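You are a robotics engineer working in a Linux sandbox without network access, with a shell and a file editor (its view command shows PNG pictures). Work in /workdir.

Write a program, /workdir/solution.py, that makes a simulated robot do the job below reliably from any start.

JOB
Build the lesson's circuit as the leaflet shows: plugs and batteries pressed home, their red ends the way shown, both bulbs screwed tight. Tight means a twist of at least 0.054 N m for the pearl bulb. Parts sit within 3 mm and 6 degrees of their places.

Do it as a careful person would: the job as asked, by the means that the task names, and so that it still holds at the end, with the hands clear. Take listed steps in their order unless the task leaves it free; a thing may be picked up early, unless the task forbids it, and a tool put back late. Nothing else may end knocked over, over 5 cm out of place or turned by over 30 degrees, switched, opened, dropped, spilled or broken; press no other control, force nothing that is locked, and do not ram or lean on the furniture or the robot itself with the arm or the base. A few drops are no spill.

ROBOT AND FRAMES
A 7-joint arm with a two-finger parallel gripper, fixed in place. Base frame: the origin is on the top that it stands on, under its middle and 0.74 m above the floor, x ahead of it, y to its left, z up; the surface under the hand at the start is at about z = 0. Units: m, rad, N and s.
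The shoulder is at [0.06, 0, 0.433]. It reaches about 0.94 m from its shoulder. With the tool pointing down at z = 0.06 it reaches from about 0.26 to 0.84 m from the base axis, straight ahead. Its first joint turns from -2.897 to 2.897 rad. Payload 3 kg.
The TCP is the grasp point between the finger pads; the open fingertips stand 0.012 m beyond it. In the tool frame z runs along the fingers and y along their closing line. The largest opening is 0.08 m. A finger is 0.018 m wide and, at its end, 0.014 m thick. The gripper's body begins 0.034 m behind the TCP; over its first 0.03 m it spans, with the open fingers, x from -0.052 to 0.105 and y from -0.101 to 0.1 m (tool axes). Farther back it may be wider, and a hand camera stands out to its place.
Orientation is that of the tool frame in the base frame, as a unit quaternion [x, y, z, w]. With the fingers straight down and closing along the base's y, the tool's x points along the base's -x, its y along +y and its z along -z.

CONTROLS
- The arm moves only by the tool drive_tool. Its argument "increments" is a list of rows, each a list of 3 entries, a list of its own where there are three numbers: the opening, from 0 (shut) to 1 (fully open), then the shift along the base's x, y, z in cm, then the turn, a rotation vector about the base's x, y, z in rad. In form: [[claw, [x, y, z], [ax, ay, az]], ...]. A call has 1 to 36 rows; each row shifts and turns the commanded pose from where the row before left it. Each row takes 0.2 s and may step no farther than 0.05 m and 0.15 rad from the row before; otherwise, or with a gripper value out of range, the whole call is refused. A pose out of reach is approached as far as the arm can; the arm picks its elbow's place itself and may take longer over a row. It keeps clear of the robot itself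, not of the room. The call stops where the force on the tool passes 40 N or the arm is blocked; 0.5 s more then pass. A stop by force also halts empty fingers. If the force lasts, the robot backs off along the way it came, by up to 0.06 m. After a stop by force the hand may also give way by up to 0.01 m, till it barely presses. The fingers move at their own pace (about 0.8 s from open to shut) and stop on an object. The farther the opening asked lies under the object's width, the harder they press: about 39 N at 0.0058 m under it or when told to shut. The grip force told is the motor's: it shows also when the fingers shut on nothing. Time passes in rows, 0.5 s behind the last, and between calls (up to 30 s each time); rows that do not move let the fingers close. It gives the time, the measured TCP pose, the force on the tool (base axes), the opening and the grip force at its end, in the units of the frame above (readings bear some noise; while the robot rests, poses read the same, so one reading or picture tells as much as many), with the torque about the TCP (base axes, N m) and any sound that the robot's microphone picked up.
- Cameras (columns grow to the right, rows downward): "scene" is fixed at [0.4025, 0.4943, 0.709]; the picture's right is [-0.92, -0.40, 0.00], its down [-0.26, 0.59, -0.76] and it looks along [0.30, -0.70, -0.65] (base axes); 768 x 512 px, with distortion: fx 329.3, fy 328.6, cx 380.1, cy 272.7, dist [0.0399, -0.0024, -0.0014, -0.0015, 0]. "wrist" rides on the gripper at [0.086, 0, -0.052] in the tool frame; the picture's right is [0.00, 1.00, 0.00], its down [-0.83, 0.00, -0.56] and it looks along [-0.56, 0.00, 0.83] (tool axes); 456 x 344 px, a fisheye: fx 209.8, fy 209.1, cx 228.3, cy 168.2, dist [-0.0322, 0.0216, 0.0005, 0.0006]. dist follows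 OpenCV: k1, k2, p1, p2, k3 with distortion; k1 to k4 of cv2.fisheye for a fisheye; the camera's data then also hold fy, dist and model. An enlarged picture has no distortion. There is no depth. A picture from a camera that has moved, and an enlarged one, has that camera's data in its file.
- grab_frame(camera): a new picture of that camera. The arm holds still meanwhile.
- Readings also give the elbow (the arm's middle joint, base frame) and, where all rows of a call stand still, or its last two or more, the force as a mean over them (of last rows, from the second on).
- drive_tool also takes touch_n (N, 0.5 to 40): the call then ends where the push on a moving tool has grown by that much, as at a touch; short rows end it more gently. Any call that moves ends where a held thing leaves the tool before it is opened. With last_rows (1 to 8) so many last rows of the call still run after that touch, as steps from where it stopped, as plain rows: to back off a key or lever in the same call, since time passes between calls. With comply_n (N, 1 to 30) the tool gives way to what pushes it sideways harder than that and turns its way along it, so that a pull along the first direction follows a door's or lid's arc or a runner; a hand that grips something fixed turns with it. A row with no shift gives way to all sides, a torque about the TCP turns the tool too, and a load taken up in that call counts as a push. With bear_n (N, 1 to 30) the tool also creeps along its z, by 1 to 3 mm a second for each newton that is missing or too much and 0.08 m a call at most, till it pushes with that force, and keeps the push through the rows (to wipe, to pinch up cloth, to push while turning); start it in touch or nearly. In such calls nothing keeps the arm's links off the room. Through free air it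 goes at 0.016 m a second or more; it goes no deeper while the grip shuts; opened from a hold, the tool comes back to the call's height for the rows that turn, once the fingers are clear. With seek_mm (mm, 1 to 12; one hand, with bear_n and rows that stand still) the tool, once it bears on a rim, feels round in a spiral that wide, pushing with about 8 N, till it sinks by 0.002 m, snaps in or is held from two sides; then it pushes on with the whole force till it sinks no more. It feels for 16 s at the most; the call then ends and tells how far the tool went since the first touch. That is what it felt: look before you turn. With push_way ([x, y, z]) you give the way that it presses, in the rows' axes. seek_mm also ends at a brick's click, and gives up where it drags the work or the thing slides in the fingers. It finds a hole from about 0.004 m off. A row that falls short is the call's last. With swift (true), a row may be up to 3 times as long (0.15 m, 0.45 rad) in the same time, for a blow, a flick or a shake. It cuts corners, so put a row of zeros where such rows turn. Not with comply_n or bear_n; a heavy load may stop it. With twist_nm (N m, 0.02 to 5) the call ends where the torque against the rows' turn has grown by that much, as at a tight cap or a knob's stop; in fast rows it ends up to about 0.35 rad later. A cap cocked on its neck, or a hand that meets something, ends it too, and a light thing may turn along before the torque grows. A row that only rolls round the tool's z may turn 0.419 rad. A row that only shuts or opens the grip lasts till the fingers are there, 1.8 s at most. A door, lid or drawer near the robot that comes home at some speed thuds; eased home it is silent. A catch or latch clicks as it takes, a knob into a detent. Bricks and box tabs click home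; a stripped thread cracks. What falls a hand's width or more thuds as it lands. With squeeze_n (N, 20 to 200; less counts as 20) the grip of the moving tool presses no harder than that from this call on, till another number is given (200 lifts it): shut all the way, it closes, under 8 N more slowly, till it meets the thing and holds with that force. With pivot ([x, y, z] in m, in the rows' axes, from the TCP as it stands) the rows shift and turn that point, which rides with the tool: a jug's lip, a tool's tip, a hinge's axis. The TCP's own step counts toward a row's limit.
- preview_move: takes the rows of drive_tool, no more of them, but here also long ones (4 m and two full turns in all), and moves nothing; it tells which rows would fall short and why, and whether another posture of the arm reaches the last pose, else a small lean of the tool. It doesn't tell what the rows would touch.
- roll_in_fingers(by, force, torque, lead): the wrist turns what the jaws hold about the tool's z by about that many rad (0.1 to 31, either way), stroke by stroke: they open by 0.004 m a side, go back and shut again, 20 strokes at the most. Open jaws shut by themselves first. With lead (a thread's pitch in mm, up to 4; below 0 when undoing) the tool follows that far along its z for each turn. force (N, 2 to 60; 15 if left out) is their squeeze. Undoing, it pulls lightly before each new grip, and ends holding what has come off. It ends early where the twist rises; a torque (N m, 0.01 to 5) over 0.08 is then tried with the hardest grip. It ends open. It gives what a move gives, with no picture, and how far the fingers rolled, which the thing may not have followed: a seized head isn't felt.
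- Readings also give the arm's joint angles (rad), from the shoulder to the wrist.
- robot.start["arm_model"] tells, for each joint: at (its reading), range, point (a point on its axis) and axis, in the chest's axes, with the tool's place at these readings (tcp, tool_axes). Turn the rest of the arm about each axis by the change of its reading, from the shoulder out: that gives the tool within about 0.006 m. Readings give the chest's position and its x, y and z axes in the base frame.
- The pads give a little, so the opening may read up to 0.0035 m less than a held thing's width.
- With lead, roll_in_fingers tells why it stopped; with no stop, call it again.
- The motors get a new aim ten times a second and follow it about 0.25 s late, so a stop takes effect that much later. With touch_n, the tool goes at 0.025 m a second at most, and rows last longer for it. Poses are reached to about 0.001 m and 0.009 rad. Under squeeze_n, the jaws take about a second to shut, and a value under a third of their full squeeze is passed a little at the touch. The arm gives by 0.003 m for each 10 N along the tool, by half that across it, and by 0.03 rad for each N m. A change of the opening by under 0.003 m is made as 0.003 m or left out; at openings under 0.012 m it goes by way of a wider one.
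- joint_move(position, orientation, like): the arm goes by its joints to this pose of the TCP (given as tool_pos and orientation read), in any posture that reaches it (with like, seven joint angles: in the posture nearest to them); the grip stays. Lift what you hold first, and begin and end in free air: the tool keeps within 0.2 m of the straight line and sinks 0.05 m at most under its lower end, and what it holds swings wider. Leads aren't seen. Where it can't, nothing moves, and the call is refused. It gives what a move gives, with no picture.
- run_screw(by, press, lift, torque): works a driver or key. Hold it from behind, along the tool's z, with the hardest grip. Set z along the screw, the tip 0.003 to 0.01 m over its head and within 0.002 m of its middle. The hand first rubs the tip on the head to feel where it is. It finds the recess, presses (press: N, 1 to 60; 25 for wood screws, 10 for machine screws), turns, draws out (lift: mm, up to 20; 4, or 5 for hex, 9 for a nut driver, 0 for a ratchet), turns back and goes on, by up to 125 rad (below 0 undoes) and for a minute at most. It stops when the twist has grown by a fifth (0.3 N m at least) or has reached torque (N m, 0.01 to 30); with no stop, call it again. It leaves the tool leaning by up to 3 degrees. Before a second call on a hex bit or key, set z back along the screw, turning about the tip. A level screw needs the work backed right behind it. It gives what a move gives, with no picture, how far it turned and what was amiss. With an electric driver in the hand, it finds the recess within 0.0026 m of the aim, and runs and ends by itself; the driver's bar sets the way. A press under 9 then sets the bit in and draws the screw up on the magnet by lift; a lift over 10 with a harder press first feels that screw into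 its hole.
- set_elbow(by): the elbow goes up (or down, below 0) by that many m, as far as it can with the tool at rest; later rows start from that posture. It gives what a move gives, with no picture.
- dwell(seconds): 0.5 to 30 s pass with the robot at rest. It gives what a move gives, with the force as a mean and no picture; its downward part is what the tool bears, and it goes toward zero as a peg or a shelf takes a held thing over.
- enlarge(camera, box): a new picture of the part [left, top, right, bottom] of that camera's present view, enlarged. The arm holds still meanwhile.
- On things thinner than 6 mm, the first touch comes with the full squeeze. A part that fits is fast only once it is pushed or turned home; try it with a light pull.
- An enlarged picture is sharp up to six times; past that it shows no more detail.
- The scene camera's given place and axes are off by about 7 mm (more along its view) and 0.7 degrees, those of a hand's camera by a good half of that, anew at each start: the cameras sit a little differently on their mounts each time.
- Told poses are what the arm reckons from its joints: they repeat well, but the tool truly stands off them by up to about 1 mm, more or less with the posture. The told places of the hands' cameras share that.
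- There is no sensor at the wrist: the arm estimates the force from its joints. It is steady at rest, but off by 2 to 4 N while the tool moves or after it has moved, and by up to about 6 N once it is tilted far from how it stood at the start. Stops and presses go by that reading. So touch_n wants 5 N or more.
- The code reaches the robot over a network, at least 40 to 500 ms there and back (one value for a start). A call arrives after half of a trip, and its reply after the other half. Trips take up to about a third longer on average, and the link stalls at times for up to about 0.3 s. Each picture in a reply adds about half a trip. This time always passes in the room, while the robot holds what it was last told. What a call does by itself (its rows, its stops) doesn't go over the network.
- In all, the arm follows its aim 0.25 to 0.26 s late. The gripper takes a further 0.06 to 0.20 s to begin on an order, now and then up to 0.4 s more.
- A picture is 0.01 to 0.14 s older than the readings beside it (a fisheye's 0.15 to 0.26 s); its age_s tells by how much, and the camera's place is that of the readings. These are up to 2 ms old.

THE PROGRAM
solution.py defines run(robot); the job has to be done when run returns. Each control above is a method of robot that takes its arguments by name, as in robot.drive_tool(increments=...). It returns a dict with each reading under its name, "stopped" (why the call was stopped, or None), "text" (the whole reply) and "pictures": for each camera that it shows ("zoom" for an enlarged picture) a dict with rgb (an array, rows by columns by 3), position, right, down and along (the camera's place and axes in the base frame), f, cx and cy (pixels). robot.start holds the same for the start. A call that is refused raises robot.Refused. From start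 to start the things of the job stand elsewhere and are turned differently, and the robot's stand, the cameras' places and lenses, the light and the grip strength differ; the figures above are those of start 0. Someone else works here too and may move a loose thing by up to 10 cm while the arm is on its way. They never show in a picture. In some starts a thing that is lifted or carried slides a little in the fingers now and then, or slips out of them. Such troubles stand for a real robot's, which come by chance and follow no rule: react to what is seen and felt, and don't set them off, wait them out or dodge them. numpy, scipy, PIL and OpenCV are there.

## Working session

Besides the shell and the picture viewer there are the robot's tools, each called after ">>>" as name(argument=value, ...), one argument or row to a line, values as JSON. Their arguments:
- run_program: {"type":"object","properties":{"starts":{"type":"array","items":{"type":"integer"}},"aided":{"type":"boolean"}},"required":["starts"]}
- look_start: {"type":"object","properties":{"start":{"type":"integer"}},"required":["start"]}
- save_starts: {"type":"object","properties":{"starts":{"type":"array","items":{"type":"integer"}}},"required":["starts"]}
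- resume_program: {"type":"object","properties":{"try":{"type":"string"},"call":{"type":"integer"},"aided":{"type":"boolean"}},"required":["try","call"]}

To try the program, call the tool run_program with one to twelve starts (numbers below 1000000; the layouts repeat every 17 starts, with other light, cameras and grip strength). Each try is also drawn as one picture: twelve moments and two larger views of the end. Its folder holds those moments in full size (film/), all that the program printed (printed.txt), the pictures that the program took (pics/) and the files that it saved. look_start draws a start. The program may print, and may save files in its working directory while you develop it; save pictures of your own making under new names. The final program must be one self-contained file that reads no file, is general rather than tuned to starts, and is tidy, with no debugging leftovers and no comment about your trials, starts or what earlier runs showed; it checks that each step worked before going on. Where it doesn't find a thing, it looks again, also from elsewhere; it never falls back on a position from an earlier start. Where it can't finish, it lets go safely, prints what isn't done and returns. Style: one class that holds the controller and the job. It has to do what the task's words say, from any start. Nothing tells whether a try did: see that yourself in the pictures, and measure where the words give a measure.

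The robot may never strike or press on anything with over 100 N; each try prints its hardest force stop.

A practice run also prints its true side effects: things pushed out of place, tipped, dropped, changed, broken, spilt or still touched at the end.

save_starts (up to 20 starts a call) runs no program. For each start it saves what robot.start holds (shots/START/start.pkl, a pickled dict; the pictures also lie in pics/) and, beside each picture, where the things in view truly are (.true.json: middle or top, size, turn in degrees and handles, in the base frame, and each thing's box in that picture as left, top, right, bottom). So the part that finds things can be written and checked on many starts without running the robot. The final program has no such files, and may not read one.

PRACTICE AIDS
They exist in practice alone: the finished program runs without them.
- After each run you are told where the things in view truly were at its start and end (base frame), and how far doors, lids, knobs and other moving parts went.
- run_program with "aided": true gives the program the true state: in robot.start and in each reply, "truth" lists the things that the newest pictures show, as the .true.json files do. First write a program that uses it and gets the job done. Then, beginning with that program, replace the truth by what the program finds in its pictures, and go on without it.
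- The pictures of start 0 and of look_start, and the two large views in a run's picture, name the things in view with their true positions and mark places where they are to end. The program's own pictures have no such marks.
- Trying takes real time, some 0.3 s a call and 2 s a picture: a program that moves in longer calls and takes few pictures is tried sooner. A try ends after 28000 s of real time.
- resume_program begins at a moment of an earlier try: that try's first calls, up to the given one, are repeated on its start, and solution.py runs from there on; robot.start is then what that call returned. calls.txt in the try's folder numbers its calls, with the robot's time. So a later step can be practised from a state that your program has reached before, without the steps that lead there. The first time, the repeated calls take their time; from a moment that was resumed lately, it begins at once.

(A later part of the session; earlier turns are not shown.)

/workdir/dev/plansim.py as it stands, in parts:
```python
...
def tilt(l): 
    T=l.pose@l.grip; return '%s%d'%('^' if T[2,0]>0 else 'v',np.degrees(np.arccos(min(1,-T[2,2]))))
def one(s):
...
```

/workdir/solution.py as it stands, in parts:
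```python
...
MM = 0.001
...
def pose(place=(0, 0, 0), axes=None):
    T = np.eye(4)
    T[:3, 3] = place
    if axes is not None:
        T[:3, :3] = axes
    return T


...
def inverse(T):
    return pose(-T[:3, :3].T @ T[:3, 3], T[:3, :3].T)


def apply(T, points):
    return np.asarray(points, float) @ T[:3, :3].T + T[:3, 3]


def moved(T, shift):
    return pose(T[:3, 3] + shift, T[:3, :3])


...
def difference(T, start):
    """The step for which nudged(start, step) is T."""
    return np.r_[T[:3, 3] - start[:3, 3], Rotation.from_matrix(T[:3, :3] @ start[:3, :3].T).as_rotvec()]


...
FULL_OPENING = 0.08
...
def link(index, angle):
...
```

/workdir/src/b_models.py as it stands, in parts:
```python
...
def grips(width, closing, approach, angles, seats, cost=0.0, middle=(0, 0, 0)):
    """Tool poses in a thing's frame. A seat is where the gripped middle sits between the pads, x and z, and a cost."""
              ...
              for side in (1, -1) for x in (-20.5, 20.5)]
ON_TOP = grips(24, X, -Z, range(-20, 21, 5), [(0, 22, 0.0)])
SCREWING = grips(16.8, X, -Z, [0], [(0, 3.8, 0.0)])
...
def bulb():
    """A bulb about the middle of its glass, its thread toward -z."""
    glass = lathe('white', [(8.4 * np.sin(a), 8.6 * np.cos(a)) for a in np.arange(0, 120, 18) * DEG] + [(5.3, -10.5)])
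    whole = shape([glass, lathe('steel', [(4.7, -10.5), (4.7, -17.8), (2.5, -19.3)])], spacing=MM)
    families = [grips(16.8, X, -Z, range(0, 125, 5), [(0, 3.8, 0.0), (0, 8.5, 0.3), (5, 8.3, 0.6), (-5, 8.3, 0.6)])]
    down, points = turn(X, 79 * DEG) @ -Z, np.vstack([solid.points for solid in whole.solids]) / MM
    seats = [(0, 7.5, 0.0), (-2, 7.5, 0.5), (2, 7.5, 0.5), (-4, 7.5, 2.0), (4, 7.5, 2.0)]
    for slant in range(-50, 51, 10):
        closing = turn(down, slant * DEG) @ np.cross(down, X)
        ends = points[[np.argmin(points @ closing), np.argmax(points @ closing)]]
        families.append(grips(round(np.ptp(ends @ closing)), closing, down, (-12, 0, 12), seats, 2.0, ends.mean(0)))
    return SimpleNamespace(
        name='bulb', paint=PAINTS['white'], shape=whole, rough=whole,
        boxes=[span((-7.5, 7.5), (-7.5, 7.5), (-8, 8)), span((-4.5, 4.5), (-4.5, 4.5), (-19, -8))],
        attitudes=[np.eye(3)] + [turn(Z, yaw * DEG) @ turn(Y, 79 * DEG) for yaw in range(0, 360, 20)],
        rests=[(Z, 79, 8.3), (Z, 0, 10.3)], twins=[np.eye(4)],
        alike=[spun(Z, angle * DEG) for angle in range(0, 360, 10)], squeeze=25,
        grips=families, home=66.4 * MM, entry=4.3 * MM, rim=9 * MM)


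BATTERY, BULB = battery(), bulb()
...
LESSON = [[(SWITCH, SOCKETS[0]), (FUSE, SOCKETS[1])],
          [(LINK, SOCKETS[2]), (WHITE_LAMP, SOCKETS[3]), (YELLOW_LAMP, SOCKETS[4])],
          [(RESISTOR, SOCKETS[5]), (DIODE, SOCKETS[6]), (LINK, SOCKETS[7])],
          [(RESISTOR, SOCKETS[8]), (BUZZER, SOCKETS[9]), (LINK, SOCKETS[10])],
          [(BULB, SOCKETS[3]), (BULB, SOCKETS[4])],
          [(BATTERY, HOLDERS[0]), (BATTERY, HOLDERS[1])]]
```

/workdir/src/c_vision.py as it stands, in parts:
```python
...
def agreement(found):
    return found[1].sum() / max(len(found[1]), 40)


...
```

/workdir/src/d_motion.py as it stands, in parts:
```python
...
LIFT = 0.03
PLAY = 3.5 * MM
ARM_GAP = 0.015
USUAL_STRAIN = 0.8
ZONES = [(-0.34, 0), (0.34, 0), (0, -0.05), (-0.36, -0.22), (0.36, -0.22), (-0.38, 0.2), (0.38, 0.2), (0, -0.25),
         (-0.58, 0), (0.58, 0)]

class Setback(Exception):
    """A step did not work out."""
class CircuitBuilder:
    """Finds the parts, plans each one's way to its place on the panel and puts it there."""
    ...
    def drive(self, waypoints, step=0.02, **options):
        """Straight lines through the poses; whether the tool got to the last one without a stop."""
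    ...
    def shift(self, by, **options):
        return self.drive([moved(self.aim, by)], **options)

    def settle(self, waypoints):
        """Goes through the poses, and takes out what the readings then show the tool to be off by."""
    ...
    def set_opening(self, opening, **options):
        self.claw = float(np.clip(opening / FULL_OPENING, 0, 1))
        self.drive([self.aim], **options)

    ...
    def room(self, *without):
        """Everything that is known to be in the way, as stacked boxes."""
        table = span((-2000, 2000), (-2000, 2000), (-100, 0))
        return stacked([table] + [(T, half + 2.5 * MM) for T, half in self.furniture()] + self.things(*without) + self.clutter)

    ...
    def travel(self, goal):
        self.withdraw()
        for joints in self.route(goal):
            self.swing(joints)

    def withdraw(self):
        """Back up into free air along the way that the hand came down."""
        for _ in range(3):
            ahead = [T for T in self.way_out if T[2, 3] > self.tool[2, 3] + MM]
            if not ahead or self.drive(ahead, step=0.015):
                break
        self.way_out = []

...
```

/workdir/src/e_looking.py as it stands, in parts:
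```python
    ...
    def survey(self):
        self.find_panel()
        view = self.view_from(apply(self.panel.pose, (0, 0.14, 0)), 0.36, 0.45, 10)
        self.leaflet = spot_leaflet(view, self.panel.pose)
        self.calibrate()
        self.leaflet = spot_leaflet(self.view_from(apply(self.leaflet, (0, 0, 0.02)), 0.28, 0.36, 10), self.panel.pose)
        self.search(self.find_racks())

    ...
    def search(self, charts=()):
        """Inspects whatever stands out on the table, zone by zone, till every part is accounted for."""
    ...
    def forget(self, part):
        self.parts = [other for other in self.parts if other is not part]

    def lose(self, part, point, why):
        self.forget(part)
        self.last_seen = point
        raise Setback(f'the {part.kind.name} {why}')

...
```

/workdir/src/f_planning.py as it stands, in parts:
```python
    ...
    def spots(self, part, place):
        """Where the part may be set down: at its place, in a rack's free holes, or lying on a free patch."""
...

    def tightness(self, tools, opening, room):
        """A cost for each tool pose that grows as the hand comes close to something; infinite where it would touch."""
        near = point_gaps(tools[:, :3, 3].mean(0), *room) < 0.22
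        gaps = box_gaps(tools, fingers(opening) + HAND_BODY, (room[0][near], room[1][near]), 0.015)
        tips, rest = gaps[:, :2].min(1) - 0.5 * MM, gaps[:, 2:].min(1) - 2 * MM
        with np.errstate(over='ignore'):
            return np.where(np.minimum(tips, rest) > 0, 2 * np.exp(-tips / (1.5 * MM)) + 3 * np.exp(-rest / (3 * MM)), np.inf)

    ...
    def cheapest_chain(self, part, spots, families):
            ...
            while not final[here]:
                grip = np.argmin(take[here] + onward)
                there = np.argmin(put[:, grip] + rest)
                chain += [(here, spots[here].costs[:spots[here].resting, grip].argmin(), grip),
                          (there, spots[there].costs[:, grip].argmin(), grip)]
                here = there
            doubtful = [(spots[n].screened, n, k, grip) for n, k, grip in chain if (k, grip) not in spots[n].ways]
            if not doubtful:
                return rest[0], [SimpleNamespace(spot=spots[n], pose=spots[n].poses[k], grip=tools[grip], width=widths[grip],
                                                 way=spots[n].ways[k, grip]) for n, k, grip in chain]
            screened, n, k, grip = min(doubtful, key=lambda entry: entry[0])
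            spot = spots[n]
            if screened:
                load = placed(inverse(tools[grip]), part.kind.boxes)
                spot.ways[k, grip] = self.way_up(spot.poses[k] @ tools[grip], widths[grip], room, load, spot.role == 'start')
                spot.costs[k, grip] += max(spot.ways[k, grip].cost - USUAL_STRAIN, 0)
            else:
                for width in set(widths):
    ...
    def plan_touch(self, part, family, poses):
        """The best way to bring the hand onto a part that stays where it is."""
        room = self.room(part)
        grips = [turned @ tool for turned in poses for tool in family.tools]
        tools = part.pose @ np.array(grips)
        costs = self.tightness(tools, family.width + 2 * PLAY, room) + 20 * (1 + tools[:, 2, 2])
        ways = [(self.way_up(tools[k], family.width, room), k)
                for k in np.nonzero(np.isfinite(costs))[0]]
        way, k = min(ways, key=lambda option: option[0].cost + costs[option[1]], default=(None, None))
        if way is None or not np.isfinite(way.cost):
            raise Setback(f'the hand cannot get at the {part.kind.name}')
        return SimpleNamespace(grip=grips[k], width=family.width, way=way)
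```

```bash
cd /workdir && python - <<'E'
s=open('src/b_models.py').read()
s=s.replace("""    seats = [(0, 7.5, 0.0), (-2, 7.5, 0.5), (2, 7.5, 0.5), (-4, 7.5, 2.0), (4, 7.5, 2.0)]
    for slant in range(-50, 51, 10):""","""    seats = [(x, 7.5, x * x / 8) for x in range(-6, 7, 2)]
    for slant in range(-60, 61, 10):""")
s=s.replace("(-12, 0, 12), seats, 2.0, ends.mean(0)))","(-12, 0, 12), seats,\n                              2.0 + (slant / 35) ** 2, ends.mean(0)))")
open('src/b_models.py','w').write(s)
E
cat > src/g_handling.py <<'E'
    # ------------------------------------------------------------ handling parts

    def check_grip(self):
        if self.held and self.gap < 5 * MM:
            part, self.held = self.held, None
            self.lose(part, self.tool[:3, 3], 'slipped out of the fingers')

    def lower(self, height):
        """Down to the height unless the hand meets something first; how far above it the hand then is."""
        self.shift((height - self.tool[2, 3]) * Z, step=0.004, touch_n=7)
        return self.tool[2, 3] - height

    def reach(self, part, link):
        """Brings the open fingers down round a part."""
        self.withdraw()
        self.set_opening(FULL_OPENING)
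        self.travel(link.way.joints)
        own = inverse(part.pose) @ link.tool
        self.confirm(part)
        tool = part.pose @ own
        self.claw = (link.width + 2 * PLAY) / FULL_OPENING
        self.way_out = [moved(tool, shift) for shift in link.way.down[::-1]]
        self.settle([moved(tool, shift) for shift in (*link.way.down, 0.018 * Z)])
        return tool

    def pick(self, part, link):
        part.failures.append(link.tool)
        tool = self.reach(part, link)
        if self.lower(tool[2, 3]) > 2 * MM:
            raise Setback(f'the fingers met something on their way to the {part.kind.name}')
        self.set_opening(0, squeeze_n=part.kind.squeeze)
        if not min(link.width - 4 * MM, 0.014) < self.gap < link.width + 3 * MM:
            self.set_opening(link.width + 2 * PLAY)
            self.withdraw()
            self.lose(part, part.pose[:3, 3], 'was not caught')
        self.held, self.in_hand, part.place = part, inverse(self.tool) @ part.pose, None
        self.in_hand[1, 3] += (inverse(self.tool) @ tool)[1, 3] * -1
        self.way_out = [moved(tool, shift) for shift in link.way.up]
        self.withdraw()
        self.check_grip()
        self.sight_held()

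    def release(self, place=None):
        """Lets go of the part where it is now and takes the hand up."""
        part = self.held
        part.pose, part.place, self.held = self.tool @ self.in_hand, place, None
        self.set_opening(self.gap + 2 * PLAY)
        self.withdraw()

    def put(self, link, place):
        """Carries the held part to the planned spot and sets it down there."""
        part, spot = self.held, link.spot
        self.travel(link.way.joints)
        self.way_out = [moved(link.tool, shift) for shift in link.way.up]
        self.settle([moved(link.tool, shift) for shift in link.way.down])
        self.check_grip()
        if spot.board is None:
            self.lower(link.tool[2, 3] - 2 * MM)
            self.release()
            self.forget(part)
            self.last_seen = part.pose[:3, 3]
            self.inspect(self.last_seen)
            return
        own = inverse(spot.board.pose) @ link.pose
        tool = self.insert(spot, own)
        if spot.role == 'home':
            part.done = self.push_home(tool[2, 3])
        self.release(place if spot.role != 'rack' else None)
        part.failures = []
        height = part.kind.home + (0 if part.done else part.kind.entry or 0)
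        part.pose = spot.board.pose @ own
        if spot.role != 'rack':
            part.pose[2, 3] = height

    def insert(self, spot, own):
        """Lines the held part up with its holes by sight and lowers it into them; the tool's pose for the spot."""
        part = self.held
        for attempt in range(4):
            self.sight_held()
            target = self.sight_board(spot.board, (spot.board.pose @ own)[:3, 3]) @ own
            tool = target @ inverse(self.in_hand)
            if not np.isfinite(self.tightness(tool[None], self.gap + 2 * PLAY, self.room(), 1.5 * MM)[0]):
                raise Setback(f'the {part.kind.name} has shifted in the fingers')
            self.way_out[0] = moved(tool, LIFT * Z)
            self.settle([moved(tool, (spot.rim + 4 * MM) * Z)])
            depth = min(spot.rim, 8 * MM if spot.role == 'home' else spot.rim)
            for miss in (0, *(1.3 * MM * np.exp(1j * (attempt + 2 * np.pi * np.arange(5) / 5)) if attempt else ())):
                if miss:
                    self.drive([moved(tool, (miss.real, miss.imag, spot.rim + 2 * MM))])
                if self.lower(tool[2, 3] + spot.rim - depth) < max(depth - 4 * MM, 1.5 * MM):
                    return tool
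                self.check_grip()
                self.shift(2 * MM * Z)
            self.drive([self.way_out[0]])
        part.failures.append(tool)
        raise Setback(f'the {part.kind.name} does not go into its holes')

    def push_home(self, height):
        """Pushes down a little harder each time till the part snaps in, then takes the load off; whether it snapped."""
        self.heard = ''
        for beyond in (2, 4, 6, 8, 10):
            self.shift((height - beyond * MM - self.aim[2, 3]) * Z, step=0.002)
            if 'snap' in self.heard:
                break
        self.shift((self.tool[2, 3] + 0.5 * MM - self.aim[2, 3]) * Z)
        return 'snap' in self.heard

    def press(self, part):
        """Presses a plug that stands in its sockets home, with a fingertip on either end of its top."""
        tool = self.reach(part, self.plan_touch(part, ON_TOP, [np.eye(4)]))
        seated = self.panel.pose @ part.place.pose
        height = tool[2, 3] - part.pose[2, 3] + seated[2, 3]
        part.done = self.push_home(height) or self.tool[2, 3] < height + MM
        self.withdraw()
        if not part.done:
            self.lose(part, part.pose[:3, 3], 'did not snap in')
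        part.pose[2, 3] = seated[2, 3]

    def screw(self, part):
        """Turns a bulb that stands in its socket till the twist stops it at once."""
        tool = self.reach(part, self.plan_touch(part, SCREWING, part.kind.alike[:18:2]))
        if self.lower(tool[2, 3]) > 2 * MM:
            raise Setback('the fingers met something on their way to the bulb')
        for _ in range(8):
            reply = self.call('roll_in_fingers', by=20, force=20, torque=TIGHT, lead=1.8)
            part.done = 'twist' in str(reply['stopped']) and abs(reply['fingers rolled']) < 0.3
            if part.done:
                break
        self.aim, self.claw = self.tool, self.gap / FULL_OPENING
        self.way_out = [pose(T[:3, 3], self.tool[:3, :3]) for T in self.way_out]
        self.withdraw()
        if not part.done:
            self.lose(part, part.pose[:3, 3], 'did not get tight')
        part.pose[2, 3] = part.kind.home

E
cat > src/h_job.py <<'E'
    # ------------------------------------------------------------ the job

    def occupant(self, place):
        return next((part for part in self.parts if part.place is place), None)

    def is_done(self, place):
        part = self.occupant(place)
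        return bool(part and part.done)

    def loose(self, kind):
        return [part for part in self.parts if part.kind is kind and not part.place]

    def carry(self, part, chain, place):
        """Does the first move of a chain of grips; what follows the pick is planned anew for how the part is held."""
        self.pick(part, chain[0])
        self.put_down(place)

    def put_down(self, place):
        plan = self.plan(self.held, place) or self.plan(self.held, None)
        if not plan:
            raise Setback(f'there is nowhere to put the {self.held.kind.name}')
        self.put(plan[1][1], place)

    def advance(self, places):
        """Does the next thing toward filling the places of one step: the leftmost that can be done."""
        if self.held:
            return self.put_down(next((place for place in places if place.kind is self.held.kind), None))
        for place in places:
            part = self.occupant(place)
            if part:
                return self.screw(part) if part.kind is BULB else self.press(part)
        self.search()
        for place in places:
            plans = [(plan, part) for part in self.loose(place.kind) for plan in [self.plan(part, place)] if plan]
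            if plans:
                (_, chain), part = min(plans, key=lambda option: option[0][0])
                return self.carry(part, chain, place)
        self.make_way([part for place in places for part in self.loose(place.kind)])

    def make_way(self, stuck):
        """Takes a neighbour of a part that cannot be gripped to a rack; failing that, has a fresh look at the part."""
        for part in stuck:
            def distance(other):
                return np.linalg.norm(other.pose[:3, 3] - part.pose[:3, 3])
            for other in sorted(self.parts, key=distance):
                plan = other is not part and not other.place and distance(other) < 0.12 and self.plan(other, None)
                if plan:
                    return self.carry(other, plan[1], None)
        if stuck:
            self.clutter = []
            self.lose(stuck[0], stuck[0].pose[:3, 3], 'cannot be gripped')
        raise Setback('a part was not found')

    def build(self):
        self.survey()
        for step in range(len(LESSON)):
            for _ in range(40):
                places = [place for place in self.places if place.step == step and not self.is_done(place)]
                if not places:
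                    break
                try:
                    self.advance(places)
                except Setback as setback:
                    print(f'Trying again: {setback}.')
        self.withdraw()
        for place in self.places:
            if not self.is_done(place):
                print(f'Not done: the {place.kind.name}.')


def run(robot):
    CircuitBuilder(robot).build()
E
python - <<'E'
s=open('/workdir/src/f_planning.py').read()
s=s.replace("def tightness(self, tools, opening, room):","def tightness(self, tools, opening, room, leniency=0.0):")
s=s.replace("tips, rest = gaps[:, :2].min(1) - 0.5 * MM, gaps[:, 2:].min(1) - 2 * MM","tips, rest = gaps[:, :2].min(1) + leniency - 0.5 * MM, gaps[:, 2:].min(1) + leniency - 2 * MM")
s=s.replace("""        with np.errstate(over='ignore'):
            return np.where(np.minimum(tips, rest) > 0, 2 * np.exp(-tips / (1.5 * MM)) + 3 * np.exp(-rest / (3 * MM)), np.inf)""","""        least = np.minimum(tips, rest)
        costs = 2 * np.exp(-tips / (1.5 * MM)) + 3 * np.exp(-rest / (3 * MM)) + 4 * (least < 0)
        return np.where(least > -MM, costs, np.inf)""")
s=s.replace("""pose=spots[n].poses[k], grip=tools[grip], width=widths[grip],
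                                                 way=spots[n].ways[k, grip])""","""pose=spots[n].poses[k], tool=spots[n].poses[k] @ tools[grip],
                                                 width=widths[grip], way=spots[n].ways[k, grip])""")
s=s.replace("""        grips = [turned @ tool for turned in poses for tool in family.tools]
        tools = part.pose @ np.array(grips)""","""        tools = part.pose @ np.array([turned @ tool for turned in poses for tool in family.tools])""")
s=s.replace("SimpleNamespace(grip=grips[k], width","SimpleNamespace(tool=tools[k], width")
open('/workdir/src/f_planning.py','w').write(s)
s=open('/workdir/src/b_models.py').read()
s=s.replace("ON_TOP = grips(24,","ON_TOP = grips(17,")
open('/workdir/src/b_models.py','w').write(s)
s=open('/workdir/src/d_motion.py').read()
s=s.replace("USUAL_STRAIN = 0.8\n","USUAL_STRAIN = 0.8\nTIGHT = 0.08\n")
open('/workdir/src/d_motion.py','w').write(s)
s=open('/workdir/src/g_handling.py').read()
s=s.replace("""inverse(self.tool) @ part.pose, None
        self.in_hand[1, 3] += (inverse(self.tool) @ tool)[1, 3] * -1
""","""inverse(self.tool) @ part.pose, None
        self.in_hand[1, 3] = (inverse(tool) @ part.pose)[1, 3]
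""")
open('/workdir/src/g_handling.py','w').write(s)
s=open('/workdir/dev/plansim.py').read()
s=s.replace("T=l.pose@l.grip;","T=l.tool;")
open('/workdir/dev/plansim.py','w').write(s)
E
cat > stage/trace.py <<'E'


# ======== practice tracing
import pickle, time, traceback
np.set_printoptions(precision=1, suppress=True, linewidth=200)
LOG = []
STOP_AFTER = None
_fit = fit
LAST = {}


def fit(model, T, views, *a, **k):
    found = _fit(model, T, views, *a, **k)
    LAST.update(model=model, start=T, found=found)
    return found


def tl(T):
    return '%s%d' % ('^' if T[2, 0] > 0 else 'v', np.degrees(np.arccos(min(1, -T[2, 2]))))


class Traced(CircuitBuilder):
    calls = 0
    clock = 0

    def say(self, *a):
        print('[%d %.0fs]' % (self.calls, self.clock), *a)

    def call(self, control, **arguments):
        self.calls += 1
        try:
            reply = super().call(control, **arguments)
        except Setback as e:
            self.say('   refused', e)
            raise
        self.clock = reply.get('clock', self.clock)
        self.last = reply
        if control == 'enlarge':
            pic = dict(reply['pictures']['zoom'])
            pic['rgb'] = cv2.imencode('.jpg', pic['rgb'], [cv2.IMWRITE_JPEG_QUALITY, 97])[1]
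            import sys
            LOG.append(dict(n=self.calls, pic=pic, tool=self.tool, gap=self.gap, gain=self.gain, fix=self.fix, by=sys._getframe(2).f_code.co_name,
                            held=self.held and self.held.kind.name, in_hand=self.in_hand, truth=reply.get('truth'),
                            boards=[b.pose for b in self.boards], leaflet=self.leaflet, parts=[(p.kind.name, p.pose.copy()) for p in self.parts if p is not self.held]))
        elif control == 'roll_in_fingers' or reply.get('stopped') or reply.get('heard') or 'short' in reply.get('text', ''):
            self.say('     ', control, 'z %.1f' % (self.tool[2, 3] * 1000), 'F', np.array(reply['force']), 'gap %.1f' % (self.gap * 1000), str(reply.get('stopped'))[:60], reply.get('heard') or '', reply.get('fingers rolled', ''))
        return reply

    def result(self, name):
        T = LAST['found'][0]
        LOG[-1]['fit'] = T
        self.say('  ', name, 'agree %.2f n %d' % (agreement(LAST['found']), len(LAST['found'][1])), 'moved', difference(T, LAST['start']) * 1000)

    def inspect(self, point):
        before = list(self.parts)
        super().inspect(point)
        new = [p for p in self.parts if all(p is not q for q in before)]
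        self.say('inspect', apply(inverse(self.panel.pose), point)[:2] * 1000, [(p.kind.name, (p.pose[:3, 3] * 1000).round(1).tolist(), p.pose[2, :3].round(2).tolist()) for p in new])

    def confirm(self, part):
        try:
            super().confirm(part)
        finally:
            self.result('confirm')

    def sight_held(self):
        before = self.in_hand
        super().sight_held()
        LOG[-1]['fit'] = self.tool @ self.in_hand
        self.say('   held agree %.2f' % agreement(LAST['found']), 'gap %.1f' % (self.gap * 1000), 'change', difference(self.in_hand, before) * 1000)

    def sight_board(self, board, point):
        T = super().sight_board(board, point)
        self.result('board')
        return T

    def pick(self, part, link):
        self.say('PICK', part.kind.name, 'w%.0f' % (link.width * 1000), tl(link.tool), 'at', link.tool[:3, 3] * 1000, 'arm %.1f' % link.way.cost, 'slide' if len(link.way.up) > 2 else '')
        super().pick(part, link)

    def put(self, link, place):
        self.say('PUT', link.spot.role, tl(link.tool), 'at', link.tool[:3, 3] * 1000, 'arm %.1f' % link.way.cost)
        super().put(link, place)

    def lower(self, height):
        left = super().lower(height)
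        self.say('   lower left %.1f' % (left * 1000), 'F', np.array(self.last['force']))
        return left

    def push_home(self, height):
        ok = super().push_home(height)
        self.say('   push', ok, 'above home %.1f' % ((self.tool[2, 3] - height) * 1000))
        return ok

    def press(self, part):
        self.say('PRESS', part.kind.name)
        super().press(part)

    def screw(self, part):
        self.say('SCREW')
        super().screw(part)


def run(robot):
    b = Traced(robot)
    try:
        b.build()
    except Exception:
        print(traceback.format_exc()[-1200:])
    pickle.dump(LOG, open('log.pkl', 'wb'))
    print('END calls', b.calls, 'pics', len(LOG), 'clock %.0f' % b.clock, 'cpu %.0f' % time.process_time(), 'done', sum(b.is_done(p) for p in b.places))
E
cat > mk.sh <<'E'
#!/bin/bash
cd /workdir
python - "$1" <<'P'
import os,sys
parts=[open('src/'+f).read().rstrip('\n')+'\n' for f in sorted(os.listdir('src')) if f.endswith('.py')]
s=parts[0]+''.join(('\n' if p.startswith(' ') else '\n\n')+p for p in parts[1:])
if sys.argv[1]!='final': s+=open('stage/trace.py').read()
open('solution.py','w').write(s);compile(s,'solution.py','exec');print(s.count('\n'),'lines')
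P
E
chmod +x mk.sh; ./mk.sh; python -m pyflakes solution.py 2>/dev/null | head; cd dev; OMP_NUM_THREADS=1 timeout 570 python plansim.py 14 15 | sed 's/ | \.//g'
```

```text
1718 lines
14 t32 . | fuse 11.9 w54v0 pav0 w54^49 rav40 w22v0 ho^0 | link 12.1 w54v0 pav0 w54^49 rav39 w54^0 ho^0 | link 12.6 w20^20 pa^20 w54v44 en^44 | bulb 19.8 w21v3 pav0 w17v39 en^39 | !!bulb 0
15 t30 . | buzz 12.4 w54v14 pa^4 w54^49 rav39 w54^0 ho^0 | bulb 21.5 w25^4 pa^0 w17v39 en^39 | !!bulb 0
```

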